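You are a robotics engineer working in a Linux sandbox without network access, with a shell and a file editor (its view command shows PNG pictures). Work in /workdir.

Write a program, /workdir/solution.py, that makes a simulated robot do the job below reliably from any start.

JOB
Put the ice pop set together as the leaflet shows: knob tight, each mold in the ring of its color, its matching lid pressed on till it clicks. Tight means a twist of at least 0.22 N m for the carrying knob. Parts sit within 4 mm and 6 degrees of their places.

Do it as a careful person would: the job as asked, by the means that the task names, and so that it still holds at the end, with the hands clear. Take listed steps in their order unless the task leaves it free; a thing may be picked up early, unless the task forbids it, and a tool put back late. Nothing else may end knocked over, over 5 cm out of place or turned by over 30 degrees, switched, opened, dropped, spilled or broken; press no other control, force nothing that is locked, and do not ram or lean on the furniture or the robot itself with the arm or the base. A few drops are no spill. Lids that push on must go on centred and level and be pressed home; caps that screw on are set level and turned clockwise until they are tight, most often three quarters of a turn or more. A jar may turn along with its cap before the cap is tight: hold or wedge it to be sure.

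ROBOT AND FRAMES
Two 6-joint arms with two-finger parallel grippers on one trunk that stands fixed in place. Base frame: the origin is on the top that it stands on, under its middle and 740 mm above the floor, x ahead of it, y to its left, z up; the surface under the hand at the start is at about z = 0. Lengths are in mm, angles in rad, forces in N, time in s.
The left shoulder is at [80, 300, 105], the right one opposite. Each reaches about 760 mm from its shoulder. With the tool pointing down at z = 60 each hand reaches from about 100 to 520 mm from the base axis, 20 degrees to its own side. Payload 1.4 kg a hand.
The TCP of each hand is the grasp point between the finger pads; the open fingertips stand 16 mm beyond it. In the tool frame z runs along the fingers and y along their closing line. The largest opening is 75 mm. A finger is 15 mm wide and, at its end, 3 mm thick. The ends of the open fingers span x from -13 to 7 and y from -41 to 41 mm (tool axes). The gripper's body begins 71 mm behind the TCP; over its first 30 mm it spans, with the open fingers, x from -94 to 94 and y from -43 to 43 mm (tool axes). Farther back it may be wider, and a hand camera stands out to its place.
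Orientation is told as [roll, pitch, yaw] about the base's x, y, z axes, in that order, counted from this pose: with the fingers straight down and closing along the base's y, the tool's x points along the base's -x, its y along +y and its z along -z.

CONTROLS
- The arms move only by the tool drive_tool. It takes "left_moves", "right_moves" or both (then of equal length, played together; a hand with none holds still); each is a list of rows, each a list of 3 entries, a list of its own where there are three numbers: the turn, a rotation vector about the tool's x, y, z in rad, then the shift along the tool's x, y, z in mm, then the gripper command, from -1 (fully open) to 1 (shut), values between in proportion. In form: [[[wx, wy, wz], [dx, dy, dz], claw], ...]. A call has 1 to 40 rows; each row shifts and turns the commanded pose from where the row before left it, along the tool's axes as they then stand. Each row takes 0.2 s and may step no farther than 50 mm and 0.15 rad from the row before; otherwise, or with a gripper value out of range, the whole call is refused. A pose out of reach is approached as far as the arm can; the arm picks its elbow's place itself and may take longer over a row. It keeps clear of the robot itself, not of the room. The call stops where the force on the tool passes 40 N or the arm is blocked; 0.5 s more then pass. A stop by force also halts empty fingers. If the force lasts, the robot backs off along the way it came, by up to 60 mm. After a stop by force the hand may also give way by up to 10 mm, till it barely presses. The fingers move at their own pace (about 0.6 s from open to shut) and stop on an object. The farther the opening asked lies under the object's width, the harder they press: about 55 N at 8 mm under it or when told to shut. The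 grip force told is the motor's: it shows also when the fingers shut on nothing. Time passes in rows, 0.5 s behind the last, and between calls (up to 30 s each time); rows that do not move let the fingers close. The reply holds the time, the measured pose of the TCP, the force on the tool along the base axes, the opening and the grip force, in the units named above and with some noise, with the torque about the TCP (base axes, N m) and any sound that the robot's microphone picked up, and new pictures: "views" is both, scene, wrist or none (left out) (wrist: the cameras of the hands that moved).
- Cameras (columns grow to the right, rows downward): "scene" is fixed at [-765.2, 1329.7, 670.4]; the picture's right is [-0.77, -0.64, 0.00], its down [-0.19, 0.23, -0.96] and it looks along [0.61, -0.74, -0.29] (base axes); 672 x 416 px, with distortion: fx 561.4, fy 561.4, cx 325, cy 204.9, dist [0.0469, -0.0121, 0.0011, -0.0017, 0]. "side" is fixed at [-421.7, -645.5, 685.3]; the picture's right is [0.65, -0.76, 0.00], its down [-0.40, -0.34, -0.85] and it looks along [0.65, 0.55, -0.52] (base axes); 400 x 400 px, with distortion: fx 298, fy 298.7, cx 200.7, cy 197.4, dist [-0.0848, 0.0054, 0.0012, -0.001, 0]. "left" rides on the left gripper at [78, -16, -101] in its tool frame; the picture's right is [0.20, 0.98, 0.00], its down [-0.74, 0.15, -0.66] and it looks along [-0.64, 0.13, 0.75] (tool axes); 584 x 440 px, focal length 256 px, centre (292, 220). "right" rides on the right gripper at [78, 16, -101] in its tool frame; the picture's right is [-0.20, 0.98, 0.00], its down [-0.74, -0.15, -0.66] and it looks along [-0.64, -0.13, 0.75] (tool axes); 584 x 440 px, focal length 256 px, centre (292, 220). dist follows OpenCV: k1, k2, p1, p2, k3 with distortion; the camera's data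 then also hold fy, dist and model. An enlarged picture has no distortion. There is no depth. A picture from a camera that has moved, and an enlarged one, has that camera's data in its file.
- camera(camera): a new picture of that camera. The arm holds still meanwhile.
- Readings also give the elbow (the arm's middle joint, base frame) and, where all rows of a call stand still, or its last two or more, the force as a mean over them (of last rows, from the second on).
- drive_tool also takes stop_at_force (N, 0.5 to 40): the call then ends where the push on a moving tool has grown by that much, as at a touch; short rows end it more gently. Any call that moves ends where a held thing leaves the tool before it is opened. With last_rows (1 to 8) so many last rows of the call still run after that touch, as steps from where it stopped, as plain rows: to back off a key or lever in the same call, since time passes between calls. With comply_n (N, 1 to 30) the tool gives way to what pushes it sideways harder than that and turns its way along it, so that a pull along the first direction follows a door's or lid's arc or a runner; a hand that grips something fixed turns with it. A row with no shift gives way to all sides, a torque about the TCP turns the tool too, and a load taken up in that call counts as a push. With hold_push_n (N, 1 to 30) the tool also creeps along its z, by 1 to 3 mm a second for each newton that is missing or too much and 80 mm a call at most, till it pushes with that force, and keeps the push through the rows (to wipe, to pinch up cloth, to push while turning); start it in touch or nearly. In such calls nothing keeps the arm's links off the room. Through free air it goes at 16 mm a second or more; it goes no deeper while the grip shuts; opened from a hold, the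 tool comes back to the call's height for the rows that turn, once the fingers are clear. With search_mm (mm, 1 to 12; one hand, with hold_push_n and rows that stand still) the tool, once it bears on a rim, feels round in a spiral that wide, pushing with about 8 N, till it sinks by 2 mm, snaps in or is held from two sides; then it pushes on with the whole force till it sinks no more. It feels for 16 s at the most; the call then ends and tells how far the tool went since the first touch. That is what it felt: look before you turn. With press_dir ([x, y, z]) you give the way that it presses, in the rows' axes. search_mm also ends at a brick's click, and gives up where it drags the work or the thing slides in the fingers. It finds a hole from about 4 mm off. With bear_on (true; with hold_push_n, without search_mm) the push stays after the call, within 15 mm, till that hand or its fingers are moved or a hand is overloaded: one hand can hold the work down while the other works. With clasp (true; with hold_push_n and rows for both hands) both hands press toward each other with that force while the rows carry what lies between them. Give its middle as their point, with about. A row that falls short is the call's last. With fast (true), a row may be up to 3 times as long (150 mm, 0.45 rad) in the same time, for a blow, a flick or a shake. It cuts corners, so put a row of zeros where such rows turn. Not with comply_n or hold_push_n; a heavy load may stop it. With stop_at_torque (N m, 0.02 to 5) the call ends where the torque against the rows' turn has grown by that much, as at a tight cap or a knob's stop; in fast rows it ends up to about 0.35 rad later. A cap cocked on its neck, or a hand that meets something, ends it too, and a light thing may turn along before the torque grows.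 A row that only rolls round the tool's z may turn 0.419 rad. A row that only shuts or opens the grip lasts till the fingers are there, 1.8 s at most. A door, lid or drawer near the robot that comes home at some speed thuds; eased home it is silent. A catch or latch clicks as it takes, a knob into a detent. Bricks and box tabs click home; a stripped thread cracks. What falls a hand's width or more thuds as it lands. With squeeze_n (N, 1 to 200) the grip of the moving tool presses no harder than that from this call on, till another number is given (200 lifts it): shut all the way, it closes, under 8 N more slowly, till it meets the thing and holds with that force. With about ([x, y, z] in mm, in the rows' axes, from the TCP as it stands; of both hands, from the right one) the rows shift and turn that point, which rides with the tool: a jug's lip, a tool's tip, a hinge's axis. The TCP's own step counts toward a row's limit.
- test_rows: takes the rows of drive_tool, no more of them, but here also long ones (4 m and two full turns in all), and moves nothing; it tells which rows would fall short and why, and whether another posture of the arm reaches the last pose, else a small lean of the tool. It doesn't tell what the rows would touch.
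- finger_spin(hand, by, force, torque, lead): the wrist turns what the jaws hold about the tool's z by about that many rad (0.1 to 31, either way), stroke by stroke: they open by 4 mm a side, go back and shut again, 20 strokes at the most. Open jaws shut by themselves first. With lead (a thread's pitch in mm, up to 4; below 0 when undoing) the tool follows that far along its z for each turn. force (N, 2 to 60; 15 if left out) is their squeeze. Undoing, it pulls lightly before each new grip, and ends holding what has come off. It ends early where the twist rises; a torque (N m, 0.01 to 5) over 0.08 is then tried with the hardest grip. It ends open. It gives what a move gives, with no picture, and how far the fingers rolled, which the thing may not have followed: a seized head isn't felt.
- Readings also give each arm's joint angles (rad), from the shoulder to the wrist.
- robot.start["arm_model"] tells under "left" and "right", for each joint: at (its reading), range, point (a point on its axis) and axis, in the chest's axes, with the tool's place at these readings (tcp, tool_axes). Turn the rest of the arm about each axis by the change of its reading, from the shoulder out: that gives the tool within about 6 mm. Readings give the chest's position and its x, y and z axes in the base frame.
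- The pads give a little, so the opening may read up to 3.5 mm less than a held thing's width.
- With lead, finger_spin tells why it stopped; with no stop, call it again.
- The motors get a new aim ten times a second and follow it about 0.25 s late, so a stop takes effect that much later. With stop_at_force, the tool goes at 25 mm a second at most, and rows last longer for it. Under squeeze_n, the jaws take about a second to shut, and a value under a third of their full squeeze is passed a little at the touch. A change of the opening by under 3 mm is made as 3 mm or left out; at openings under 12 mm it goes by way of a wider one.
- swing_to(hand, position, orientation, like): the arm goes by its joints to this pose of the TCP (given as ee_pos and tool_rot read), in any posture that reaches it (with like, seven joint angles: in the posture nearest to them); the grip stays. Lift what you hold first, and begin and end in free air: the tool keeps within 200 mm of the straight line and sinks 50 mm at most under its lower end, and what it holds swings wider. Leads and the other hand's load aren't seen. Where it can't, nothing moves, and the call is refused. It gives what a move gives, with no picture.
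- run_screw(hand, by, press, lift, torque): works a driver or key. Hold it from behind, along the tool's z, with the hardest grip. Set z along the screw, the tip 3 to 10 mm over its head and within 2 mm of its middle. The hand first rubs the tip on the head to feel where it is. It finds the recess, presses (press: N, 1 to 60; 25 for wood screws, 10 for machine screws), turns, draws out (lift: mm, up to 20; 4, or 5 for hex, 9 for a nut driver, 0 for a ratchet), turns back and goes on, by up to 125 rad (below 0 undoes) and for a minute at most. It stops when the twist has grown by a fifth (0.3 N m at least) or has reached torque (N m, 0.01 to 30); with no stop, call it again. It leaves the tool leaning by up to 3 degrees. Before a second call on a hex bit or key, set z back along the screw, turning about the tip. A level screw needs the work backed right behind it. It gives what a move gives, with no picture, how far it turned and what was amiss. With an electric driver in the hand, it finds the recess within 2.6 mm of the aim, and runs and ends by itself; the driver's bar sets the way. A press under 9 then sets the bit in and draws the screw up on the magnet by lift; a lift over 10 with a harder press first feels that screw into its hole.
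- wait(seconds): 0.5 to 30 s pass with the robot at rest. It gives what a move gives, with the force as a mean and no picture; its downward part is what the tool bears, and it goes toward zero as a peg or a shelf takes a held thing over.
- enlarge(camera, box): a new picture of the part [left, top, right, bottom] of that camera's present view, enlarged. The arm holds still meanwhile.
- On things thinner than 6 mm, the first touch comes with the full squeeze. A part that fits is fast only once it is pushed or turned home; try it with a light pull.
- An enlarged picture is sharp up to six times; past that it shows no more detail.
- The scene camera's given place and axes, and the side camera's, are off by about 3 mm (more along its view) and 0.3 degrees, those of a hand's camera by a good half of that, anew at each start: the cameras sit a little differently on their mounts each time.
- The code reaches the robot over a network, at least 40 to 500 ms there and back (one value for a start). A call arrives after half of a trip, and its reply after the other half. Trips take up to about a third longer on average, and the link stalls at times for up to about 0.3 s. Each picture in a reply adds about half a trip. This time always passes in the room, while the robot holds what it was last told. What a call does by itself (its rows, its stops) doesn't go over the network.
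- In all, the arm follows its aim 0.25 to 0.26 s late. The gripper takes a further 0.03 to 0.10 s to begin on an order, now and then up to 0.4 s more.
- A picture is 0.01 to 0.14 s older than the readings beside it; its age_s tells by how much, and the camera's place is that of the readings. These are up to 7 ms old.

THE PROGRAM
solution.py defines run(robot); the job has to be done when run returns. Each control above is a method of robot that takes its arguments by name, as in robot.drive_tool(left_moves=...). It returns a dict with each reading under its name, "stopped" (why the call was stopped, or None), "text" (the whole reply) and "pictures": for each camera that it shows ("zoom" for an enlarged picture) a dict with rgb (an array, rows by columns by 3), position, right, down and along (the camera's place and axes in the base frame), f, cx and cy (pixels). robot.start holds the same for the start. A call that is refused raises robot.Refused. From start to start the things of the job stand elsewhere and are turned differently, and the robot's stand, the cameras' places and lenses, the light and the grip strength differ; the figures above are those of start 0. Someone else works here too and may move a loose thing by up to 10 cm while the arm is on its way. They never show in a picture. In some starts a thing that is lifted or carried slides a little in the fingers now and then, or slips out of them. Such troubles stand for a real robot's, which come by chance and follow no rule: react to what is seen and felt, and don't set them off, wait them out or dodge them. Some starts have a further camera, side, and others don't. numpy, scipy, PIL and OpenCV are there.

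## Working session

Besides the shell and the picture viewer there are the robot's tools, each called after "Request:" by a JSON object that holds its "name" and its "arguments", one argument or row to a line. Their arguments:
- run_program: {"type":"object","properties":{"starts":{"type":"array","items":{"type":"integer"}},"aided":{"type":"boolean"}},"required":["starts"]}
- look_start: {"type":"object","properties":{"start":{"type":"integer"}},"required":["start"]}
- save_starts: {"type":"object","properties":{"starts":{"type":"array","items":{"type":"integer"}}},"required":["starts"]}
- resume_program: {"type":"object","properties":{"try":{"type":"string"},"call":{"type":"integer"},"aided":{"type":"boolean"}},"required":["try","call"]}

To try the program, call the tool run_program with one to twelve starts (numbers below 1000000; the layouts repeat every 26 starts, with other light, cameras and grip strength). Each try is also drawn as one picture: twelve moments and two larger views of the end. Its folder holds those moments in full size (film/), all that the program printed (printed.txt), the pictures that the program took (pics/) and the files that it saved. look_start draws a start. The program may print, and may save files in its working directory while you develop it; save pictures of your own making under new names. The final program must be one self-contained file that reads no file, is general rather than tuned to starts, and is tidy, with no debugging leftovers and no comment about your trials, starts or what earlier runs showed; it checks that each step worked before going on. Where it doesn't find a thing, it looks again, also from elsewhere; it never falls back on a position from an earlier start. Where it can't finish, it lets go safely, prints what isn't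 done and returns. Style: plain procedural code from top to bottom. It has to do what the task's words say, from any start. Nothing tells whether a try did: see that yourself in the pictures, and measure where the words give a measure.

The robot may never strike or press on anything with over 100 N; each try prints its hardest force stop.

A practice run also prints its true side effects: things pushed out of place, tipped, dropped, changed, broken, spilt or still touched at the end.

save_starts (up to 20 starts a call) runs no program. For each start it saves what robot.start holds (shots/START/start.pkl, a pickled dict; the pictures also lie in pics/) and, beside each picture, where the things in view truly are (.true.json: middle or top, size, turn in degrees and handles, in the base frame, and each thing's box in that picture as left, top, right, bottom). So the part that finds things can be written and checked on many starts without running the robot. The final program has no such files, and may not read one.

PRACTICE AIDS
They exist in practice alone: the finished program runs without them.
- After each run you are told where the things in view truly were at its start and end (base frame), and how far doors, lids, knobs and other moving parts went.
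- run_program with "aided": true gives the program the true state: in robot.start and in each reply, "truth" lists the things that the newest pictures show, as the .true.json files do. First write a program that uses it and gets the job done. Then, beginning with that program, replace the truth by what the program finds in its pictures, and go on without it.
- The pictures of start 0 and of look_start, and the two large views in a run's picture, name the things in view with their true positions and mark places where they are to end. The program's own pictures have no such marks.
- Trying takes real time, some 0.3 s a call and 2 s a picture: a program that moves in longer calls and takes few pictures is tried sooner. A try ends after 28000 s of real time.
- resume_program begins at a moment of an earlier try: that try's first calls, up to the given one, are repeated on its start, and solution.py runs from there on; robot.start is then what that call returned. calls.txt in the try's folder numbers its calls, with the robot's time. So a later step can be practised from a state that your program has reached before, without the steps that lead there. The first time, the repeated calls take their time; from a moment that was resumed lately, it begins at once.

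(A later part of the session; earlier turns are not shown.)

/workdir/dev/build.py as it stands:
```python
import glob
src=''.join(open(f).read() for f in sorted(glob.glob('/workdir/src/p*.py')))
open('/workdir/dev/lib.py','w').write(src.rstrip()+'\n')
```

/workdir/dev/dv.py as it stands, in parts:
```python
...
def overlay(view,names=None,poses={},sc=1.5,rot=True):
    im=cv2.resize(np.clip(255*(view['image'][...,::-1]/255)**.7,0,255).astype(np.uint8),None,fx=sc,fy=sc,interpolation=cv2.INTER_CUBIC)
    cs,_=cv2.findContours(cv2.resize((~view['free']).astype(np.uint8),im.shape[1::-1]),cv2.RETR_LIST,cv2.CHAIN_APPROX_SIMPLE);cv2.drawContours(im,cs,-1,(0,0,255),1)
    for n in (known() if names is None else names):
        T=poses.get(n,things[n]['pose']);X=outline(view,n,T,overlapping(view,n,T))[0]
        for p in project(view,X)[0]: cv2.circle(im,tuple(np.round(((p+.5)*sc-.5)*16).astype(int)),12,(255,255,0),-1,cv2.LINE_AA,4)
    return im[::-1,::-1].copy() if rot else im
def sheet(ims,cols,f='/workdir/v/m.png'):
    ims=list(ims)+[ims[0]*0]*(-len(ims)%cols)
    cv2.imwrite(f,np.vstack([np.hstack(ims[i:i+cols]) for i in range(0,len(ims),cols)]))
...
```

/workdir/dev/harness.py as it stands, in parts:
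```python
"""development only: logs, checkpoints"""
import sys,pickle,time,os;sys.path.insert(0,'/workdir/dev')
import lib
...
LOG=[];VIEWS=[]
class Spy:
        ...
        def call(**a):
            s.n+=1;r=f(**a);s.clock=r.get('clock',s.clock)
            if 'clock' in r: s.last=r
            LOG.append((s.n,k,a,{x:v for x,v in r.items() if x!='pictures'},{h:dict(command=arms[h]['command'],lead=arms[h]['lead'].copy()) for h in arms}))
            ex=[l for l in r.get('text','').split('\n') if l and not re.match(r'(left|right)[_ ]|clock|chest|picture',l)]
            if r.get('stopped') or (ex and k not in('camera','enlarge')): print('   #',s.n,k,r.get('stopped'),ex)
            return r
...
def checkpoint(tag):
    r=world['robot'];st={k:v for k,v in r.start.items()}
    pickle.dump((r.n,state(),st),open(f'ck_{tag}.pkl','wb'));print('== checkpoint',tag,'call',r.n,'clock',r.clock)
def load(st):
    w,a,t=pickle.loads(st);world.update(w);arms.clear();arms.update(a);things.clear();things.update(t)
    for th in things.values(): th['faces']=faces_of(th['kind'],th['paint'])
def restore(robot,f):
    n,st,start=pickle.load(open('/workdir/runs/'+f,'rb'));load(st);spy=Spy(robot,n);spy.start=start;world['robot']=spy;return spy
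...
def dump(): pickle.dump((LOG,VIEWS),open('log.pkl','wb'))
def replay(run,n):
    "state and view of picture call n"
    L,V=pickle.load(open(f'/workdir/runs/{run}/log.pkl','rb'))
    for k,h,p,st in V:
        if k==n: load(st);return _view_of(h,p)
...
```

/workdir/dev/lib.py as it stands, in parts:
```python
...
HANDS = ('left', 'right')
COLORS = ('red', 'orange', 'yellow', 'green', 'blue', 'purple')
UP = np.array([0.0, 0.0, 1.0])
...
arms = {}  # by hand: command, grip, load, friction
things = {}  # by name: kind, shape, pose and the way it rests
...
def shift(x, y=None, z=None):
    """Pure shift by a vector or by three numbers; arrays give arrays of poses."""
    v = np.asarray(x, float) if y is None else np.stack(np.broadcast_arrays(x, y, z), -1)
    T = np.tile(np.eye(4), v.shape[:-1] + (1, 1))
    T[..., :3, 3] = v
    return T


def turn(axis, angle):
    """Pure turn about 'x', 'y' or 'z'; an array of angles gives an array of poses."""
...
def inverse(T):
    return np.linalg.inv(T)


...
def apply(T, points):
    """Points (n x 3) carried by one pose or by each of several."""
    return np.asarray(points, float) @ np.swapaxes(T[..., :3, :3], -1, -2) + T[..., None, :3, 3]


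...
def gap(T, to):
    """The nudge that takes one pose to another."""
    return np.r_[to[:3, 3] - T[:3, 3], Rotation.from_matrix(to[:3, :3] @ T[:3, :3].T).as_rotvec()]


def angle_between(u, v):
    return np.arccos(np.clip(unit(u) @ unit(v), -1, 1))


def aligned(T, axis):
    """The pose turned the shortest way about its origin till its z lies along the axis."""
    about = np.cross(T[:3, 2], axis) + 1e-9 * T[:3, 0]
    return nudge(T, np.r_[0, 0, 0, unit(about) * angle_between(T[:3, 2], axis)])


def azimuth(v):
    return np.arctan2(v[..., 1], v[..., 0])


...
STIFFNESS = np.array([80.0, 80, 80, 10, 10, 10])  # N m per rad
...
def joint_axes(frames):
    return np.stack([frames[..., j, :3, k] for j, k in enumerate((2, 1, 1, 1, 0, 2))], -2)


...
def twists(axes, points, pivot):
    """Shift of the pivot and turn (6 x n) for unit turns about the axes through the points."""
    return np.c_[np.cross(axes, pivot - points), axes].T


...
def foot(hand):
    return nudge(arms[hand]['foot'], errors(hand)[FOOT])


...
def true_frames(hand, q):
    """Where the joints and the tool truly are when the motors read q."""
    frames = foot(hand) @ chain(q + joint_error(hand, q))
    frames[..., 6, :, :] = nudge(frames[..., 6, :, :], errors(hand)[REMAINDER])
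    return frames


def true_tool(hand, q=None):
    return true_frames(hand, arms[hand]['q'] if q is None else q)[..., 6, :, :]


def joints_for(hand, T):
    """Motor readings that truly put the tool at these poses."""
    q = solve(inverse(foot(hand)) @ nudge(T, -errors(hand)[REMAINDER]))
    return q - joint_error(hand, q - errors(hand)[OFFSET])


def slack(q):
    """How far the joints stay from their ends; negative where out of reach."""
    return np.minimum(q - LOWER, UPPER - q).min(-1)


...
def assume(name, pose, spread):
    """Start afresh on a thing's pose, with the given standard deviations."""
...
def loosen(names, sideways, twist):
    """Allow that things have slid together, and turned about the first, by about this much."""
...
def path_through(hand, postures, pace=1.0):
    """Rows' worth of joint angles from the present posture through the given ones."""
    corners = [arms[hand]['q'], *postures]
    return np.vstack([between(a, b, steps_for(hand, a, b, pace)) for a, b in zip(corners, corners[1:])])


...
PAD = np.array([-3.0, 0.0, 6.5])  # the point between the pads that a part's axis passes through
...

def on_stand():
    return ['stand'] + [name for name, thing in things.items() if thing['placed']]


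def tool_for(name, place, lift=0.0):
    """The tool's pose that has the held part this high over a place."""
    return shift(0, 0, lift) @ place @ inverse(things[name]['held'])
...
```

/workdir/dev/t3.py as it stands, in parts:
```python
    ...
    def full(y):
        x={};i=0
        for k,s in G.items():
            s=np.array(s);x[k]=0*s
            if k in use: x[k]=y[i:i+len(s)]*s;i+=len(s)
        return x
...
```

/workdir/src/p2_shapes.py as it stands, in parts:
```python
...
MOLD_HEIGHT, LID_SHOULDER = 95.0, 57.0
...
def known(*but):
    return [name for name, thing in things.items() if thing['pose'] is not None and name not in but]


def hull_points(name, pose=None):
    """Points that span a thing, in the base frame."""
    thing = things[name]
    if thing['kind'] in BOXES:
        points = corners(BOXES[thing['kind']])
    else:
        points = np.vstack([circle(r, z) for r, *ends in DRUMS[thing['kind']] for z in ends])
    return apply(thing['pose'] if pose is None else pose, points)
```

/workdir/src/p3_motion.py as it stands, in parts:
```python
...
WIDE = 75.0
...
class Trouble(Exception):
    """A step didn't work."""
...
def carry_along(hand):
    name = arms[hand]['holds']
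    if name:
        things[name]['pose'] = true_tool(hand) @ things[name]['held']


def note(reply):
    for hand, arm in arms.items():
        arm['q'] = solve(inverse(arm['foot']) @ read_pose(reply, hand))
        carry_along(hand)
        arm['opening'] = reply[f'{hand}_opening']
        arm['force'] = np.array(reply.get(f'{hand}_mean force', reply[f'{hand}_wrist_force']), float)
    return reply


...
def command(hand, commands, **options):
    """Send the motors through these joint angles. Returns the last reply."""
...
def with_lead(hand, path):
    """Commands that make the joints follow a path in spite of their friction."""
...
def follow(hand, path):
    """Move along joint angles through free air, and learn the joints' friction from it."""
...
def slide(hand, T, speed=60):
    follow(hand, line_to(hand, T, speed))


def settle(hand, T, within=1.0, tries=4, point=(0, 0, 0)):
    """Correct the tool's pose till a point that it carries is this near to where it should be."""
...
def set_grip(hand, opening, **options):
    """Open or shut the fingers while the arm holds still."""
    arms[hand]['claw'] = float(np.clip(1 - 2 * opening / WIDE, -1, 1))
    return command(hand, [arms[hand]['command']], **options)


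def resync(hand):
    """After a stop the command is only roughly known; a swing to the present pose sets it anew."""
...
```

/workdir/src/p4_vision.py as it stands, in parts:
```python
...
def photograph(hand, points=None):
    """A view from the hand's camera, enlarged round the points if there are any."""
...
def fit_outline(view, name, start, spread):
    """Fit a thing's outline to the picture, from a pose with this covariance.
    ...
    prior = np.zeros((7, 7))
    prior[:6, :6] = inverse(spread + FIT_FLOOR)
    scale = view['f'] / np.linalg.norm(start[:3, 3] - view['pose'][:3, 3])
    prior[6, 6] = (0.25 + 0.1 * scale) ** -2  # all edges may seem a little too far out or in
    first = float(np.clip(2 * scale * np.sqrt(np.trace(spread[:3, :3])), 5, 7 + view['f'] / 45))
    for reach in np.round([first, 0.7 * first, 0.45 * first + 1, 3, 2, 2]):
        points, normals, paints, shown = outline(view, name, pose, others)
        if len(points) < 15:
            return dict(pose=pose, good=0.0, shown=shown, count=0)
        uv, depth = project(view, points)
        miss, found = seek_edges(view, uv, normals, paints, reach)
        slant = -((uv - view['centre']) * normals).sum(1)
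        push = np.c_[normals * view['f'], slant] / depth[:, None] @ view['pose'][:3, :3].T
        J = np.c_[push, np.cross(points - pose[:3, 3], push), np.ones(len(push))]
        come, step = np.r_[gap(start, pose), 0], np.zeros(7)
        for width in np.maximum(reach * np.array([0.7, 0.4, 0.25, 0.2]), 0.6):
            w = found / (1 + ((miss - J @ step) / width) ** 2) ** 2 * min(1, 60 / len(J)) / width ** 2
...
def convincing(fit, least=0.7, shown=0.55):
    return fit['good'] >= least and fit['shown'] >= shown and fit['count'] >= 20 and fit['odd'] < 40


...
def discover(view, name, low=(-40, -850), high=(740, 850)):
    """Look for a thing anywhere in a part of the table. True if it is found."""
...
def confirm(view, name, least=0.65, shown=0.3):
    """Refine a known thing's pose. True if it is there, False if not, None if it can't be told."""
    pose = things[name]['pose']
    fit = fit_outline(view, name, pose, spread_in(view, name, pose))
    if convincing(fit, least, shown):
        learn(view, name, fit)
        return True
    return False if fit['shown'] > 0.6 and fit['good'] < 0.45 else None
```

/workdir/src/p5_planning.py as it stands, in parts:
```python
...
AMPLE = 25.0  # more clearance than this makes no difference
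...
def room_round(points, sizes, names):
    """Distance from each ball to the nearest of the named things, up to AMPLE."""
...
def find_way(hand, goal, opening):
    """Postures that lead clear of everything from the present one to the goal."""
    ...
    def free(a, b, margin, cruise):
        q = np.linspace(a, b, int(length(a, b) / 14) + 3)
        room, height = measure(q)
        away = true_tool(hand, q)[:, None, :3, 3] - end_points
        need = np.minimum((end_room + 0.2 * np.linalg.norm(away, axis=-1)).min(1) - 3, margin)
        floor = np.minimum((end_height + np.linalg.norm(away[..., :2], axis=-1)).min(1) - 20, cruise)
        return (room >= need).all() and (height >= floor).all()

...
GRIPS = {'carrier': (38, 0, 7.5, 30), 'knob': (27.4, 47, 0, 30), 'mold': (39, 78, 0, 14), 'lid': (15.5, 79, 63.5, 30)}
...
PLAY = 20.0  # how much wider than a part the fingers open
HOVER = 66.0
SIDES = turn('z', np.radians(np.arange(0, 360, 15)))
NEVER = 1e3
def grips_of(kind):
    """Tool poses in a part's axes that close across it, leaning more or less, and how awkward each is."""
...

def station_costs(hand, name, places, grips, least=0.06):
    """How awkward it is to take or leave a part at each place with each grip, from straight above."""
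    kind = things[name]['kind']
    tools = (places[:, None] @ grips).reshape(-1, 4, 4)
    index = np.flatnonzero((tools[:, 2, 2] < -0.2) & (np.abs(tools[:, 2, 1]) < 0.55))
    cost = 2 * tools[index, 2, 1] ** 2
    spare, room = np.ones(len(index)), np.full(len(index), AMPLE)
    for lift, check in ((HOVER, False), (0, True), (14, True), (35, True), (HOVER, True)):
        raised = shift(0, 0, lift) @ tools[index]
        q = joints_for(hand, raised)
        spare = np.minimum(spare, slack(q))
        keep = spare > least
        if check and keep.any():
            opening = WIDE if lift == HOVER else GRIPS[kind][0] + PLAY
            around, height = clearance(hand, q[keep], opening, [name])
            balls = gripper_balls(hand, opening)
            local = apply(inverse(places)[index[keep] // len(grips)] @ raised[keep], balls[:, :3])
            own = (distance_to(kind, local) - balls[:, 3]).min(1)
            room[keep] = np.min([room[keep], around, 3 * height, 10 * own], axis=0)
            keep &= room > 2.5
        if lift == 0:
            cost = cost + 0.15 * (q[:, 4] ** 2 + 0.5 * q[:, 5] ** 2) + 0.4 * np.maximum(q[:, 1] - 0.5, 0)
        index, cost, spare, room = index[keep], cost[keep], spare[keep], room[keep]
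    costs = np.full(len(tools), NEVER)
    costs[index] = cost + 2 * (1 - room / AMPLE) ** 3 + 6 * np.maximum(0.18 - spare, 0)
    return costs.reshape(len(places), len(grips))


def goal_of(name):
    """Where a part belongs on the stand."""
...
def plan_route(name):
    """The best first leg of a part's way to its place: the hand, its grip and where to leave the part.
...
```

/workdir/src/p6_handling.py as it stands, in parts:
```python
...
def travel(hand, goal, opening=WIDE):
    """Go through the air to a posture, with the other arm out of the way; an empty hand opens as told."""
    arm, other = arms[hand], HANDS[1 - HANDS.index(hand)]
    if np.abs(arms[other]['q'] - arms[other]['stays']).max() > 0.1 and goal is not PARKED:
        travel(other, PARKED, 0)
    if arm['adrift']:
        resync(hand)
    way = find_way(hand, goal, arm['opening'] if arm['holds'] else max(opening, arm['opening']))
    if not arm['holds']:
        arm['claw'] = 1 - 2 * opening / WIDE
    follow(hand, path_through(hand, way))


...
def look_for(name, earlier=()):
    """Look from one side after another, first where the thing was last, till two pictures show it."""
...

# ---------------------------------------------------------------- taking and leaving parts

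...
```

```bash
cd /workdir
python - <<'E'
def sub(f,a,b):
    s=open(f).read();assert a in s,(f,a);open(f,'w').write(s.replace(a,b))
sub('src/p4_vision.py',"return False if fit['shown'] > 0.6 and fit['good'] < 0.45 else None","return False if fit['shown'] > 0.6 and (fit['good'] < 0.5 or fit['odd'] >= 40) else None")
sub('src/p4_vision.py',"            return dict(pose=pose, good=0.0, shown=shown, count=0)","            return dict(pose=pose, good=0.0, shown=0.0, count=0, odd=0.0)")
sub('src/p3_motion.py',"        arm['force'] = np.array(reply.get(f'{hand}_mean force', reply[f'{hand}_wrist_force']), float)\n",
 "        arm['twist'] = reply[f'{hand}_wrist_torque'][2]\n")
s=open('src/p6_handling.py').read()
a=s.index('# ---------------------------------------------------------------- taking')
s=s[:a]+'''def look_for_strays():
    for name, thing in things.items():
        if thing['votes'] < 2 and not thing['placed']:
            look_for(name)


def measure_held(hand, view):
    """See how a part lies in the fingers. True if it is seen there."""
    name, tool = arms[hand]['holds'], true_tool(hand)
    thing, axes = things[name], tool[:3, :3]
    for slid, swung in ((0, 0), (-9, 0), (9, 0), (0, 0.25), (0, -0.25), (-18, 0), (0, 0.5), (0, -0.5)):
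        start = tool @ turn('y', swung) @ thing['held'] @ shift(0, 0, slid)
        play = np.c_[np.r_[axes, np.zeros((3, 3))], twists(axes.T, tool[:3, 3], start[:3, 3])]
        play = play * (4, 2, 4, 0.04, 0.12, 0.04)
        fit = fit_outline(view, name, start, play @ play.T)
        if convincing(fit, 0.65, 0.2):
            thing['held'] = inverse(tool) @ fit['pose']
            carry_along(hand)
            return True
    return False


def glance(hand, points=None):
    """Take a picture and bring the things near the hand up to date. Gives the names of those seen."""
    view, held = photograph(hand, points), arms[hand]['holds']
    seen = [held] if held and measure_held(hand, view) else []
    assembly = on_stand()
    loosen(assembly, 1.5, 0.02)
    there = {name: confirm(view, name, shown=0.15) for name in assembly}
    if False in there.values() and True not in there.values():
        things['stand']['votes'] = 0
    for name in known(held, 'leaflet', *assembly):
        middle = hull_points(name).mean(0)
        if np.linalg.norm(middle - view['pose'][:3, 3]) < 350:
            there[name] = confirm(view, name)
            if there[name] is False:
                things[name]['votes'] = int(discover(view, name, middle[:2] - 130, middle[:2] + 130))
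    carry_along(hand)
    return seen + [name for name in there if there[name]]


# ---------------------------------------------------------------- taking and leaving parts

def tool_for(name, place, lift=0.0):
    """The tool's pose that has the held part this high over a place."""
    return shift(0, 0, lift) @ place @ inverse(things[name]['held'])


def gripping(hand, name):
    return -7 < arms[hand]['opening'] - GRIPS[things[name]['kind']][0] < 4


def take_hold(hand, name, grip, lift=HOVER):
    """Look at a part from over it, go straight down and shut the fingers on it."""
    thing, arm = things[name], arms[hand]
    width, _, _, squeeze = GRIPS[thing['kind']]
    travel(hand, joints_for(hand, shift(0, 0, lift) @ thing['pose'] @ grip))
    loosen([name], 2, 0.04)
    if name not in glance(hand):
        thing['votes'] = min(thing['votes'], 1)
        raise Trouble(f'the {name} isn\\'t where it was')
    if station_costs(hand, name, thing['pose'][None], grip[None], lift, spare=0.01, room=1)[0, 0] >= NEVER:
        raise Trouble(f'there is no room to take the {name} in this way')
    target = thing['pose'] @ grip
    arm['claw'] = 1 - 2 * (width + PLAY) / WIDE
    slide(hand, shift(0, 0, lift - 5) @ target, 15)
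    slide(hand, shift(0, 0, 3) @ target, 50)
    settle(hand, target, 1.5, 3)
    set_grip(hand, 0, squeeze_n=squeeze)
    if not gripping(hand, name):
        set_grip(hand, width + PLAY)
        thing['votes'] = 1
        raise Trouble(f'the fingers missed the {name}')


def pick_up(hand, name, grip):
    thing, arm = things[name], arms[hand]
    take_hold(hand, name, grip)
    held = inverse(true_tool(hand)) @ thing['pose']
    held[1, 3] -= apply(held, [grip[2, 3] * UP])[0, 1]  # the fingers centre it
    assume(name, thing['pose'], np.zeros(6))
    arm['holds'], thing['held'] = name, held
    slide(hand, shift(0, 0, HOVER) @ true_tool(hand), 70)
    if not (gripping(hand, name) and measure_held(hand, photograph(hand, hull_points(name)))):
        raise Trouble(f'the {name} isn\\'t seen in the fingers')


def easiest(hand, name, places, lift=HOVER):
    """Of several places, the number of that which the held part gets to most easily."""
    costs = station_costs(hand, name, places, inverse(things[name]['held'])[None], lift, spare=0.02, room=1)
    if costs.min(initial=NEVER) >= NEVER:
        raise Trouble(f'the {name} lies so in the fingers that it can\\'t be put there')
    return costs.argmin()


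def let_go(hand, lift=HOVER):
    """Open the fingers a little and go straight up."""
    arm = arms[hand]
    name, arm['holds'] = arm['holds'], None
    assume(name, things[name]['pose'], np.array([2.5, 2.5, 2.5, 0.04, 0.04, 0.04]))
    follow(hand, [arm['q']])
    set_grip(hand, GRIPS[things[name]['kind']][0] + PLAY)
    slide(hand, shift(0, 0, lift) @ true_tool(hand), 70)


def set_down(hand, name, places):
    """Leave the held part on the table, at one of these places."""
    places = (places[:, None] @ SIDES).reshape(-1, 4, 4)
    place = places[easiest(hand, name, places)]
    travel(hand, joints_for(hand, tool_for(name, place, HOVER)))
    glance(hand)
    easiest(hand, name, place[None])
    if room_round(hull_points(name, place), 0, known(name)).min() < 3:
        raise Trouble(f'the spot for the {name} is no longer free')
    slide(hand, tool_for(name, place, 8), 50)
    slide(hand, tool_for(name, place, -2), 15)
    let_go(hand)
'''
open('src/p6_handling.py','w').write(s)
sub('src/p5_planning.py',"def station_costs(hand, name, places, grips, least=0.06):","def station_costs(hand, name, places, grips, high=HOVER, spare=0.06, room=2.5):")
sub('src/p5_planning.py','''    spare, room = np.ones(len(index)), np.full(len(index), AMPLE)
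    for lift, check in ((HOVER, False), (0, True), (14, True), (35, True), (HOVER, True)):
        raised = shift(0, 0, lift) @ tools[index]
        q = joints_for(hand, raised)
        spare = np.minimum(spare, slack(q))
        keep = spare > least
        if check and keep.any():
            opening = WIDE if lift == HOVER else GRIPS[kind][0] + PLAY
''','''    spares, rooms = np.ones(len(index)), np.full(len(index), AMPLE)
    for lift, check in ((high, False), (0, True), (0.2 * high, True), (0.5 * high, True), (high, True)):
        raised = shift(0, 0, lift) @ tools[index]
        q = joints_for(hand, raised)
        spares = np.minimum(spares, slack(q))
        keep = spares > spare
        if check and keep.any():
            opening = WIDE if lift == high else GRIPS[kind][0] + PLAY
''')
sub('src/p5_planning.py','''            room[keep] = np.min([room[keep], around, 3 * height, 10 * own], axis=0)
            keep &= room > 2.5
''','''            rooms[keep] = np.min([rooms[keep], around, 3 * height, 10 * own], axis=0)
            keep &= rooms > room
''')
sub('src/p5_planning.py',"index, cost, spare, room = index[keep], cost[keep], spare[keep], room[keep]","index, cost, spares, rooms = index[keep], cost[keep], spares[keep], rooms[keep]")
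sub('src/p5_planning.py',"2 * (1 - room / AMPLE) ** 3 + 6 * np.maximum(0.18 - spare, 0)","2 * (1 - rooms / AMPLE) ** 3 + 6 * np.maximum(0.18 - spares, 0)")
sub('src/p2_shapes.py','''def hull_points''','''def on_stand():
    """The stand and the parts that are in their places on it."""
    return ['stand'] + [name for name, thing in things.items() if thing['placed']]


def hull_points''')
E
cat > src/p7_job.py <<'E'
# ---------------------------------------------------------------- fitting parts

# For each kind, heights over its place: to look from, to aim from, to steer for, and to count as on.
STAGES = {'carrier': (50, 20, -8, 2.5), 'knob': (40, 21, 1, 10.5), 'mold': (HOVER, 14, -6, 2.5),
          'lid': (HOVER, 13, 1, 8)}
TIGHT = 0.42  # N m, as read: well over what is asked, with room for the joints' friction
PITCH = 1.25


def off_place(name):
    """How far a part is beside and above its place, and how much it is tilted."""
    pose, goal = things[name]['pose'], goal_of(name)
    mouth = [(0, 0, LID_SHOULDER if things[name]['kind'] == 'lid' else 0)]
    miss = (apply(pose, mouth) - apply(goal, mouth))[0]
    return np.hypot(*miss[:2]), miss[2], angle_between(pose[:3, 2], goal[:3, 2])


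def is_on(name):
    """Whether a part sits on its place, if not yet fast."""
    beside, above, tilt = off_place(name)
    return beside < 3.5 and above < STAGES[things[name]['kind']][3] and tilt < 0.09


def bearing_down(hand, q, point, force):
    """How far the joints' commands must lie beyond a posture to press straight down at a point."""
    frames = true_frames(hand, q)
    levers = np.cross(joint_axes(frames), point - frames[..., :6, :3, 3])[..., 2]
    return -1e-3 * force * levers / STIFFNESS


def lower_onto_place(hand, name):
    """Bring the held part over its place and lower it in stages, aiming anew at each."""
    kind = things[name]['kind']
    high, low, end, _ = STAGES[kind]
    turns = SIDES[::4] if kind == 'carrier' else SIDES
    turned = turns[easiest(hand, name, goal_of(name) @ turns, high)]

    def aim(lift):
        return tool_for(name, goal_of(name) @ turned, lift)

    def look(points=None):
        seen = glance(hand, points)
        if name not in seen or things['stand']['votes'] < 2:
            raise Trouble(f'the {name} or the stand is out of sight')

    def centre(lift, within):
        mouth = apply(things[name]['held'], [(0, 0, 50 if kind == 'lid' else 0)])[0]
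        settle(hand, aim(lift), within, 5, mouth)

    travel(hand, joints_for(hand, aim(high)))
    look()
    centre(high, 2.0)
    for _ in range(3):
        slide(hand, aim(low), 40)
        look()
        centre(low, 0.9)
        slide(hand, aim(end), 15)
        look(hull_points(name))
        if is_on(name):
            return
    raise Trouble(f'the {name} doesn\'t go onto its place')


def press_lid(hand, name):
    """Press harder and harder on the lid in the fingers. True once it clicks."""
    q = joints_for(hand, shift(0, 0, -1 - off_place(name)[1]) @ true_tool(hand))
    for force in (8, 14, 20, 26, 32):
        reply = command(hand, [q + bearing_down(hand, q, goal_of(name)[:3, 3], force)] * 2)
        if 'click' in reply['text']:
            return True
    return False


def knob_strokes():
    """The hand, and its grips along the longest clockwise stroke that it can make on the knob."""
    knob, best = things['knob']['pose'], (0, None, None)
    leans = [grip for grip in grips_of('knob')[0] if 0.2 < grip[0, 2] < 0.55 and grip[2, 2] < 0]
    for hand in HANDS:
        facing = azimuth(knob[:3, 3] - foot(hand)[:3, 3]) - azimuth(knob[:3, 0])
        for grip in leans:
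            grips = turn('z', facing + np.arange(15, -16, -1) * 0.1) @ grip
            fine = station_costs(hand, 'knob', knob[None], grips, 10, spare=0.1)[0] < NEVER
            fine[:] = [fine[min(k, 15):max(k, 15) + 1].all() for k in range(31)]
            worth = fine.sum() - 10 * grip[0, 2]
            if fine.sum() > 8 and worth > best[0]:
                best = worth, hand, grips[fine]
    if best[1] is None:
        raise Trouble('no hand can turn the knob')
    return best[1:]


def tighten_knob():
    """Screw the knob down stroke by stroke, bearing on it so that the stand doesn't turn along."""
    hand, grips = knob_strokes()
    arm, knob, width = arms[hand], things['knob'], GRIPS['knob'][0]
    take_hold(hand, 'knob', grips[len(grips) // 2], 32)
    grip, stroke, snug = grips[0], np.arange(len(grips)) * -0.1, False

    def postures(angles):
        level = aligned(knob['pose'], UP)
        level[:2, 3] = goal_of('knob')[:2, 3]
        return joints_for(hand, level @ turn('z', angles) @ grip)

    def pressed(q, force):
        return with_lead(hand, q) + bearing_down(hand, q, knob['pose'][:3, 3], force)

    at = stroke[len(grips) // 2]
    for _ in range(int(60 / -stroke[-1]) + 4):
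        if not arm['adrift']:
            follow(hand, [arm['q']])
        set_grip(hand, width + 14)
        if arm['adrift']:
            resync(hand)
        follow(hand, postures(np.linspace(at, 0, int(-at / 0.18) + 2)))
        assume('knob', knob['pose'], np.array([1.5, 1.5, 1.5, 0.02, 0.02, 0.001]))
        if 'knob' in glance(hand) and not is_on('knob'):
            raise Trouble('the knob has come off its stud')
        settle(hand, true_tool(hand, postures(0.0)), 1.2, 2)
        set_grip(hand, 0, squeeze_n=36)
        if snug:
            angles = np.arange(0, -0.7, -0.035)
            for at, step in zip(angles, pressed(postures(angles), 20)):
                if not command(hand, [step])['stopped'] and arm['twist'] > TIGHT:
                    break
            if arm['twist'] > TIGHT:
                break
            snug = False
        else:
            steps, q = pressed(postures(stroke), 14), postures(stroke)
            command(hand, steps[:2])
            snug = bool(command(hand, steps[2:], stop_at_torque=0.15)['stopped']) or arm['twist'] > 0.22
            at = stroke[np.abs(q - arm['q']).max(1).argmin()]
    tight = arm['twist'] > TIGHT
    follow(hand, [arm['q']])
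    set_grip(hand, width + PLAY)
    slide(hand, shift(0, 0, 32) @ true_tool(hand))
    if not tight or off_place('knob')[1] > 2.5:
        raise Trouble('the knob doesn\'t get tight')
E
python dev/build.py
cat > solution.py <<'E'
import sys; sys.path.insert(0,'/workdir/dev')
from harness import *
def run(robot):
  try:
    restore(robot,'016_start12/ck_end.pkl')
    h='right';set_grip(h,47);resync(h);slide(h,shift(0,0,35)@true_tool(h));things['knob']['pose']=shift(0,0,-1)@aligned(things['knob']['pose'],UP)
    tighten_knob();things['knob']['placed']=True
    print([(l[0],l[3]['right_wrist_torque'][2]) for l in LOG if 'clock' in l[3]])
    checkpoint('tight')
    for c in COLORS:
        name=c+' mold'
        while True:
            h,G,via,c=plan_route(name);print(name,h,'lean %.0f'%np.degrees(np.arctan2(np.hypot(*G[:2,2]),-G[2,2])),via is not None and via[:3,2:].T,round(c,2))
            pick_up(h,name,G);print(arms[h]['opening'],gap(np.eye(4),things[name]['held']@G))
            if via is None: break
            set_down(h,name,via[None])
        lower_onto_place(h,name);print(np.array(off_place(name)));let_go(h);print(glance(h),np.array(off_place(name)));things[name]['placed']=True
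        checkpoint(name.replace(' ','_'))
  finally: dump()
E
```

```text
(no output)
```

Request:
{"name": "resume_program", "arguments": {
  "try": "016_start12",
  "call": 228
}}

```text
start 12: the program crashed; ended at 502 s after 45 calls; force stops 0; side effects: pop knob is still touched; pop red is still touched; picture: runs/018_start12/film.png
truly, at the start (base frame, mm): ice pop stand middle [347.0, -70.0, 45.0], turned -90.0 degrees; mold carrier middle [256.0, -299.0, 9.0], turned -21.0 degrees; red ice pop mold middle [438.0, 368.0, 48.0], turned 104.0 degrees; orange ice pop mold middle [566.0, -474.0, 48.0], turned 147.0 degrees; yellow ice pop mold middle [483.0, 206.0, 48.0], turned -89.0 degrees; green ice pop mold middle [437.0, -494.0, 48.0], turned -147.0 degrees; blue ice pop mold middle [158.0, 28.0, 48.0], turned 32.0 degrees; purple ice pop mold middle [326.0, -473.0, 48.0], turned -98.0 degrees; carrying knob middle [159.0, -489.0, 16.0], turned -46.0 degrees; red ice pop lid middle [397.0, 234.0, 18.0], turned 79.0 degrees; orange ice pop lid middle [149.0, 139.0, 18.0], turned 131.0 degrees; yellow ice pop lid middle [160.0, -94.0, 18.0], turned 104.0 degrees; green ice pop lid middle [257.0, 378.0, 18.0], turned 76.0 degrees; blue ice pop lid middle [61.0, 121.0, 18.0], turned -103.0 degrees; purple ice pop lid middle [433.0, 76.0, 18.0], turned -42.0 degrees; lid holder middle [287.0, 175.0, 29.0], turned -90.0 degrees
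truly, at the end (base frame, mm): ice pop stand middle [221.0, -303.0, 181.0], turned 172.0 degrees; mold carrier middle [220.0, -302.0, 200.0], turned -68.0 degrees; red ice pop mold middle [348.0, -10.0, 132.0], turned 38.0 degrees; orange ice pop mold middle [566.0, -474.0, 48.0], turned 147.0 degrees; yellow ice pop mold middle [483.0, 206.0, 48.0], turned -89.0 degrees; green ice pop mold middle [437.0, -494.0, 48.0], turned -147.0 degrees; blue ice pop mold middle [158.0, 28.0, 48.0], turned 32.0 degrees; purple ice pop mold middle [326.0, -473.0, 48.0], turned -98.0 degrees; carrying knob middle [219.0, -301.0, 239.0], turned 127.0 degrees; red ice pop lid middle [397.0, 234.0, 18.0], turned 79.0 degrees; orange ice pop lid middle [149.0, 139.0, 18.0], turned 131.0 degrees; yellow ice pop lid middle [160.0, -94.0, 18.0], turned 104.0 degrees; green ice pop lid middle [257.0, 378.0, 18.0], turned 76.0 degrees; blue ice pop lid middle [61.0, 121.0, 18.0], turned -103.0 degrees; purple ice pop lid middle [433.0, 76.0, 18.0], turned -42.0 degrees; lid holder middle [287.0, 175.0, 29.0], turned -90.0 degrees
   # 245 drive_tool stopped in row 3 (right hand): the torque grew by the amount asked; the commanded pose is now the measured one ['stopped in row 3 (right hand): the torque grew by the amount asked; the commanded pose is now the measured one']
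[(229, -0.01), (230, 0.01), (231, -0.01), (232, 0.0), (234, -0.01), (235, 0.01), (236, 0.03), (237, 0.07), (238, 0.0), (239, 0.02), (240, 0.02), (242, -0.02), (243, -0.04), (244, 0.3), (245, -0.06), (246, -0.04), (247, 0.01), (248, -0.01), (250, 0.01), (251, 0.01), (252, -0.05), (253, 0.27), (254, 0.28), (255, 0.27), (256, 0.34), (257, 0.36), (258, 0.45), (259, 0.38), (260, 0.04), (261, 0.06)]
== checkpoint tight call 261 clock 479.3
red mold left lean 23 False 0.14
38.2 [ 1.8  -0.27 -2.1   0.03 -0.01 -0.01]
Traceback (most recent call last):
  File "solution.py", line 17, in run
    lower_onto_place(h,name);print(np.array(off_place(name)));let_go(h);print(glance(h),np.array(off_place(name)));things[name]['placed']=True
    ~~~~~~~~~~~~~~~~^^^^^^^^
  File "/workdir/dev/lib.py", line 1491, in lower_onto_place
    look()
    ~~~~^^
  File "/workdir/dev/lib.py", line 1484, in look
    raise Trouble(f'the {name} or the stand is out of sight')
lib.Trouble: the red mold or the stand is out of sight
```

```bash
cd /workdir && python - <<'E'
def sub(f,a,b):
    s=open(f).read();assert a in s,(f,a);open(f,'w').write(s.replace(a,b))
sub('src/p6_handling.py','''    way = find_way(hand, goal, arm['opening'] if arm['holds'] else max(opening, arm['opening']))
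    if not arm['holds']:
        arm['claw'] = 1 - 2 * opening / WIDE
    follow(hand, path_through(hand, way))
''','''    widest = arm['opening'] if arm['holds'] else max(opening, arm['opening'])
    way = find_way(hand, goal, widest)
    if not arm['holds'] and opening > arm['opening']:
        arm['claw'] = 1 - 2 * opening / WIDE
    follow(hand, path_through(hand, way))
    if not arm['holds'] and opening < widest - 3:
        set_grip(hand, opening)
''')
sub('src/p5_planning.py',".min(1) - 20, cruise)",".min(1) - 8, cruise)")
s=open('solution.py').read();a=s.index("    restore(");b=s.index("    for c in COLORS")
open('solution.py','w').write(s[:a]+"    restore(robot,'018_start12/ck_tight.pkl')\n"+s[b:])
E
python dev/build.py
```

```text
(no output)
```

Request:
{"name": "resume_program", "arguments": {
  "try": "018_start12",
  "call": 261
}}

```text
start 12: the program crashed; ended at 601 s after 80 calls; force stops 0; side effects: pop orange is still touched; picture: runs/019_start12/film.png
truly, at the start (base frame, mm): ice pop stand middle [347.0, -70.0, 45.0], turned -90.0 degrees; mold carrier middle [256.0, -299.0, 9.0], turned -21.0 degrees; red ice pop mold middle [438.0, 368.0, 48.0], turned 104.0 degrees; orange ice pop mold middle [566.0, -474.0, 48.0], turned 147.0 degrees; yellow ice pop mold middle [483.0, 206.0, 48.0], turned -89.0 degrees; green ice pop mold middle [437.0, -494.0, 48.0], turned -147.0 degrees; blue ice pop mold middle [158.0, 28.0, 48.0], turned 32.0 degrees; purple ice pop mold middle [326.0, -473.0, 48.0], turned -98.0 degrees; carrying knob middle [159.0, -489.0, 16.0], turned -46.0 degrees; red ice pop lid middle [397.0, 234.0, 18.0], turned 79.0 degrees; orange ice pop lid middle [149.0, 139.0, 18.0], turned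 131.0 degrees; yellow ice pop lid middle [160.0, -94.0, 18.0], turned 104.0 degrees; green ice pop lid middle [257.0, 378.0, 18.0], turned 76.0 degrees; blue ice pop lid middle [61.0, 121.0, 18.0], turned -103.0 degrees; purple ice pop lid middle [433.0, 76.0, 18.0], turned -42.0 degrees; lid holder middle [287.0, 175.0, 29.0], turned -90.0 degrees
truly, at the end (base frame, mm): ice pop stand middle [346.0, -70.0, 45.0], turned -88.0 degrees; mold carrier middle [346.0, -70.0, 64.0], turned 32.0 degrees; red ice pop mold middle [343.0, -9.0, 58.0], turned 42.0 degrees; orange ice pop mold middle [398.0, -36.0, 58.0], turned 163.0 degrees; yellow ice pop mold middle [483.0, 206.0, 48.0], turned -89.0 degrees; green ice pop mold middle [437.0, -494.0, 48.0], turned -147.0 degrees; blue ice pop mold middle [158.0, 28.0, 48.0], turned 32.0 degrees; purple ice pop mold middle [326.0, -473.0, 48.0], turned -98.0 degrees; carrying knob middle [346.0, -70.0, 103.0], turned -133.0 degrees; red ice pop lid middle [397.0, 234.0, 18.0], turned 79.0 degrees; orange ice pop lid middle [149.0, 139.0, 18.0], turned 131.0 degrees; yellow ice pop lid middle [160.0, -94.0, 18.0], turned 104.0 degrees; green ice pop lid middle [257.0, 378.0, 18.0], turned 76.0 degrees; blue ice pop lid middle [61.0, 121.0, 18.0], turned -103.0 degrees; purple ice pop lid middle [433.0, 76.0, 18.0], turned -42.0 degrees; ice pop leaflet middle [636.0, -75.0, 133.0], turned -92.0 degrees
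red mold left lean 23 False 0.14
38.5 [ 0.66 -0.31 -0.61  0.02 -0.02 -0.02]
[2.46 1.01 0.01]
['stand', 'carrier', 'knob', 'red mold', 'purple lid'] [3.03 1.63 0.02]
== checkpoint red_mold call 287 clock 519.9
orange mold right lean 53 [[   0.    0.    1.]
 [ 382. -290.    0.]] 1.92
38.7 [-1.95  0.13 -0.58 -0.01 -0.01  0.01]
orange mold right lean 23 False 0.42
38.7 [-0.76 -0.17  2.84  0.02 -0.01  0.  ]
Traceback (most recent call last):
  File "solution.py", line 13, in run
    lower_onto_place(h,name);print(np.array(off_place(name)));let_go(h);print(glance(h),np.array(off_place(name)));things[name]['placed']=True
    ~~~~~~~~~~~~~~~~^^^^^^^^
  File "/workdir/dev/lib.py", line 1504, in lower_onto_place
    raise Trouble(f'the {name} doesn\'t go onto its place')
lib.Trouble: the orange mold doesn't go onto its place
```

```bash
cd /workdir && cat > dev/rp.py <<'E'
"replay glances: rp.py run call..."
from harness import *
import harness
run=sys.argv[1];L,V=pickle.load(open(f'/workdir/runs/{run}/log.pkl','rb'));calls=[v[0] for v in V];print(calls);ims=[]
for n in map(int,sys.argv[2:]):
    n=calls[n] if n<0 else n
    v=replay(run,n);h=v['hand'];lib.photograph=lambda *a:v;_f=lib.fit_outline;out=[]
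    def spy(view,name,start,spread):
        f=_f(view,name,start,spread)
        if f['count']: out.append(f"{name}: g{f['good']:.2f} s{f['shown']:.2f} n{f['count']} o{f['odd']:.0f} d{gap(start,f['pose'])[:3].round(1)}")
        return f
    lib.fit_outline=spy;seen=glance(h);lib.fit_outline=_f
    print(n,h,arms[h]['holds'],out)
    S=things['stand']['pose'];print('   stand',S[:3,3],np.degrees(azimuth(S[:3,0])).round(1),'tilt',np.degrees(angle_between(S[:3,2],UP)).round(2),{k:(gap(goal_of(k),things[k]['pose'])[:3].round(1).tolist(),round(float(np.degrees(off_place(k)[2])),1)) for k in on_stand()[1:]+[arms[h]['holds']] if k})
    im=overlay(v,[k for k in known() if np.linalg.norm(things[k]['pose'][:3,3]-v['pose'][:3,3])<400],sc=584/v['image'].shape[1]*1.3);im=cv2.resize(im,(759,572));cv2.putText(im,str(n),(3,14),0,.5,(0,255,255));ims.append(im)
sheet(ims,min(2,len(ims)))
E
python dev/rp.py 019_start12 -7 -6 -5 -1
```

```text
[265, 270, 272, 279, 283, 287, 291, 297, 299, 306, 311, 313, 320, 323, 325, 332, 334, 341]
313 right orange mold ['orange mold: g0.92 s0.67 n84 o0 d[-0.9  0.4  1. ]', 'stand: g0.85 s0.09 n29 o0 d[ 0.3 -1.1  0.2]', 'carrier: g0.93 s0.32 n100 o0 d[ 0.1 -1.3  0.1]', 'knob: g0.94 s0.77 n55 o1 d[ 0.2 -0.1 -0.4]', 'red mold: g1.00 s0.36 n29 o2 d[-0.1 -0.2 -0.4]', 'purple lid: g0.79 s1.00 n80 o4 d[ 1.1 -1.2  0. ]']
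   stand [346.48 -70.21   0.13] 91.4 tilt 0.03 {'carrier': ([-0.1, -0.2, -0.0], 0.1), 'knob': ([0.2, -0.2, -0.7], 0.3), 'red mold': ([-2.9, 1.1, 1.1], 1.6), 'orange mold': ([-0.3, 2.9, 68.2], 0.7)}
320 right orange mold ['orange mold: g0.88 s0.36 n43 o1 d[-0.4 -0.8 -0.5]', 'carrier: g0.88 s0.33 n101 o1 d[-0.6  1.3  0.5]', 'knob: g1.07 s0.77 n98 o0 d[ 0.2 -0.2 -0.1]', 'red mold: g0.78 s0.55 n61 o3 d[ 0.9 -1.3 -0.2]', 'yellow mold: g1.00 s0.38 n27 o4 d[-1.6  1.   0.3]', 'purple lid: g0.67 s0.76 n65 o1 d[-0.1  0.6  0.1]']
   stand [346.48 -69.71   0.13] 91.6 tilt 0.03 {'carrier': ([-0.1, -0.2, -0.0], 0.1), 'knob': ([0.3, -0.2, -0.7], 0.3), 'red mold': ([-1.7, -0.3, 0.8], 0.3), 'orange mold': ([-0.3, -1.6, 12.6], 2.4)}
323 right orange mold ['orange mold: g0.84 s0.23 n27 o0 d[-0.3 -0.2 -0.9]', 'carrier: g0.74 s0.12 n32 o1 d[-0.3  0.3 -0.4]', 'knob: g1.23 s0.34 n57 o1 d[-0.8  0.5  0.4]', 'red mold: g0.60 s0.34 n29 o2 d[-0.2 -0.6 -0.5]']
   stand [345.75 -69.24   0.13] 91.6 tilt 0.03 {'carrier': ([-0.1, -0.2, -0.0], 0.1), 'knob': ([0.2, -0.2, -0.6], 0.3), 'red mold': ([-1.7, -0.3, 0.8], 0.3), 'orange mold': ([3.8, 0.3, -2.1], 1.9)}
341 right orange mold ['orange mold: g0.77 s0.22 n24 o0 d[ 1.8 -1.2 -1.1]', 'carrier: g0.69 s0.13 n32 o0 d[-0.1 -0.5 -0.2]', 'knob: g1.19 s0.36 n58 o1 d[-0.4 -0.3  0.4]', 'red mold: g0.55 s0.38 n29 o2 d[-0.3 -0.5 -0.5]']
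   stand [346.1  -69.6    0.14] 91.5 tilt 0.04 {'carrier': ([-0.1, -0.2, -0.0], 0.1), 'knob': ([0.3, -0.2, -0.7], 0.3), 'red mold': ([-1.5, -0.4, 0.6], 0.2), 'orange mold': ([4.2, -0.4, -2.1], 2.0)}
```

View /workdir/v/m.png

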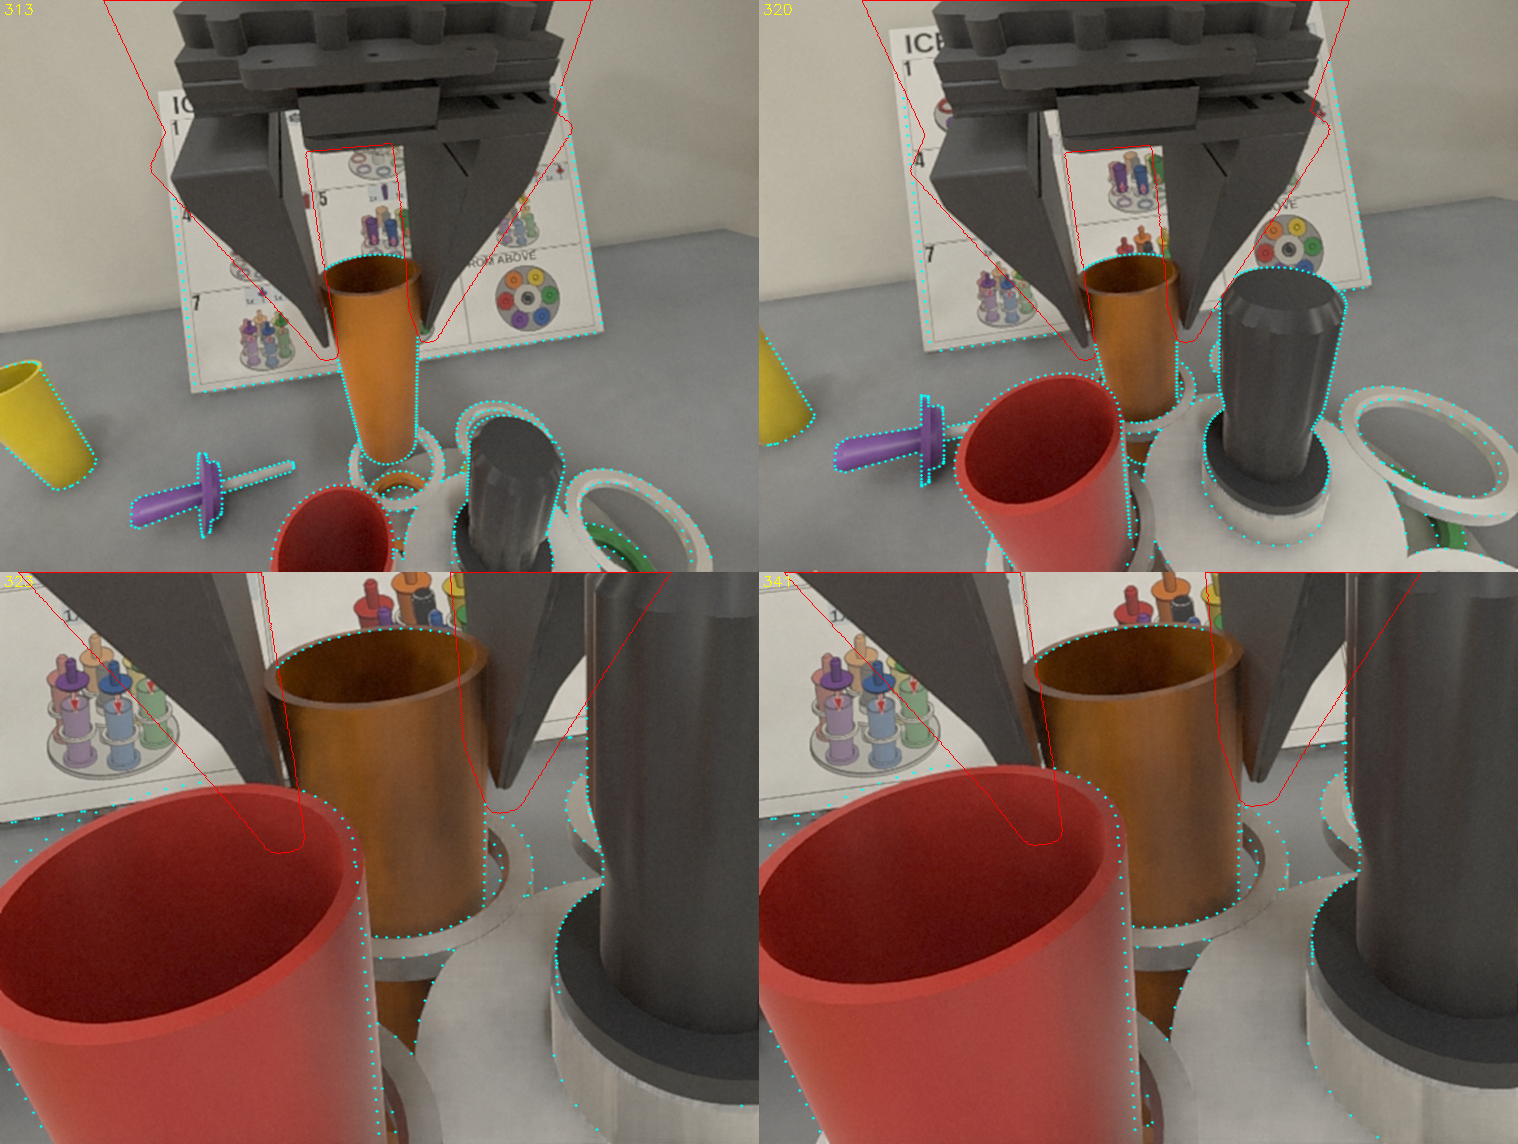

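```bash
cd /workdir && python - <<'E'
def sub(f,a,b):
    s=open(f).read();assert a in s,(f,a);open(f,'w').write(s.replace(a,b))
sub('src/p6_handling.py','''def measure_held(hand, view):
    """See how a part lies in the fingers. True if it is seen there."""
    name, tool = arms[hand]['holds'], true_tool(hand)
    thing, axes = things[name], tool[:3, :3]
    for slid, swung in ((0, 0), (-9, 0), (9, 0), (0, 0.25), (0, -0.25), (-18, 0), (0, 0.5), (0, -0.5)):
        start = tool @ turn('y', swung) @ thing['held'] @ shift(0, 0, slid)
        play = np.c_[np.r_[axes, np.zeros((3, 3))], twists(axes.T, tool[:3, 3], start[:3, 3])]
        play = play * (4, 2, 4, 0.04, 0.12, 0.04)
        fit = fit_outline(view, name, start, play @ play.T)
        if convincing(fit, 0.65, 0.2):
            thing['held'] = inverse(tool) @ fit['pose']
            carry_along(hand)
            return True
    return False
''','''def measure_held(hand, view, doubt=0.15):
    """See how a part lies in the fingers: as before, or else slid or swung. True if it is seen there."""
    name, tool = arms[hand]['holds'], true_tool(hand)
    thing, axes, best = things[name], tool[:3, :3], None
    slips = [(0, 0), (-9, 0), (9, 0), (0, 0.25), (0, -0.25), (-18, 0), (0, 0.5), (0, -0.5)]
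    for size, (slid, swung) in [(doubt, (0, 0))] + [(1, slip) for slip in slips]:
        start = tool @ shift(PAD) @ turn('y', swung) @ shift(-PAD) @ thing['held'] @ shift(0, 0, slid)
        play = np.c_[np.r_[axes, np.zeros((3, 3))], twists(axes.T, tool[:3, 3], start[:3, 3])]
        play = play * (4, 2, 4, 0.04, 0.12, 0.04) * size
        fit = fit_outline(view, name, start, play @ play.T)
        if convincing(fit, 0.62, 0.15) and (best is None or fit['good'] > best['good'] + 0.08):
            best = fit
        if best and best['good'] > 0.82:
            break
    if best:
        thing['held'] = inverse(tool) @ best['pose']
        carry_along(hand)
    return best is not None
''')
sub('src/p6_handling.py',"photograph(hand, hull_points(name)))):","photograph(hand, hull_points(name)), 1)):")
sub('src/p7_job.py',"(50, 20, -8, 2.5), 'knob': (40, 21, 1, 10.5), 'mold': (HOVER, 14, -6, 2.5)","(50, 20, -8, 3.5), 'knob': (40, 21, 1, 11), 'mold': (HOVER, 14, -6, 3.5)")
sub('src/p7_job.py',"beside < 3.5 and","beside < 6 and")
sub('src/p7_job.py',"        look(hull_points(name))\n","        look()\n")
sub('src/p7_job.py','''    def look(points=None):
        seen = glance(hand, points)
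        if name not in seen or''','''    def look():
        if name not in glance(hand) or''')
sub('src/p6_handling.py','''def glance(hand, points=None):''','''def glance(hand):''')
sub('src/p6_handling.py','''photograph(hand, points), arms''','''photograph(hand), arms''')
s=open('solution.py').read();a=s.index("    restore(")
open('solution.py','w').write(s[:a]+'''    restore(robot,'019_start12/ck_red_mold.pkl')
    for name in [c+' mold' for c in COLORS[1:]]+[c+' lid' for c in COLORS]:
        while True:
            look_for_strays()
            h,G,via,c=plan_route(name);print(name,h,'lean %.0f'%np.degrees(np.arctan2(np.hypot(*G[:2,2]),-G[2,2])),via is not None and via[:3,2:].T.ravel(),round(c,2))
            pick_up(h,name,G);print('  ',arms[h]['opening'],gap(np.eye(4),things[name]['held']@G))
            if via is None: break
            set_down(h,name,via[None])
        lower_onto_place(h,name);print('  ',np.array(off_place(name)))
        if 'lid' in name:
            checkpoint('on_'+name.replace(' ','_'));n=len(LOG);print('   click',press_lid(h,name),[l[3][h+'_wrist_force'] for l in LOG[n:]],np.array(off_place(name)));glance(h);print('  ',np.array(off_place(name)))
        let_go(h);things[name]['placed']=True;print('  ',glance(h),np.array(off_place(name)))
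        checkpoint(name.replace(' ','_'))
  finally: dump()
''')
E
python dev/build.py
```

```text
(no output)
```

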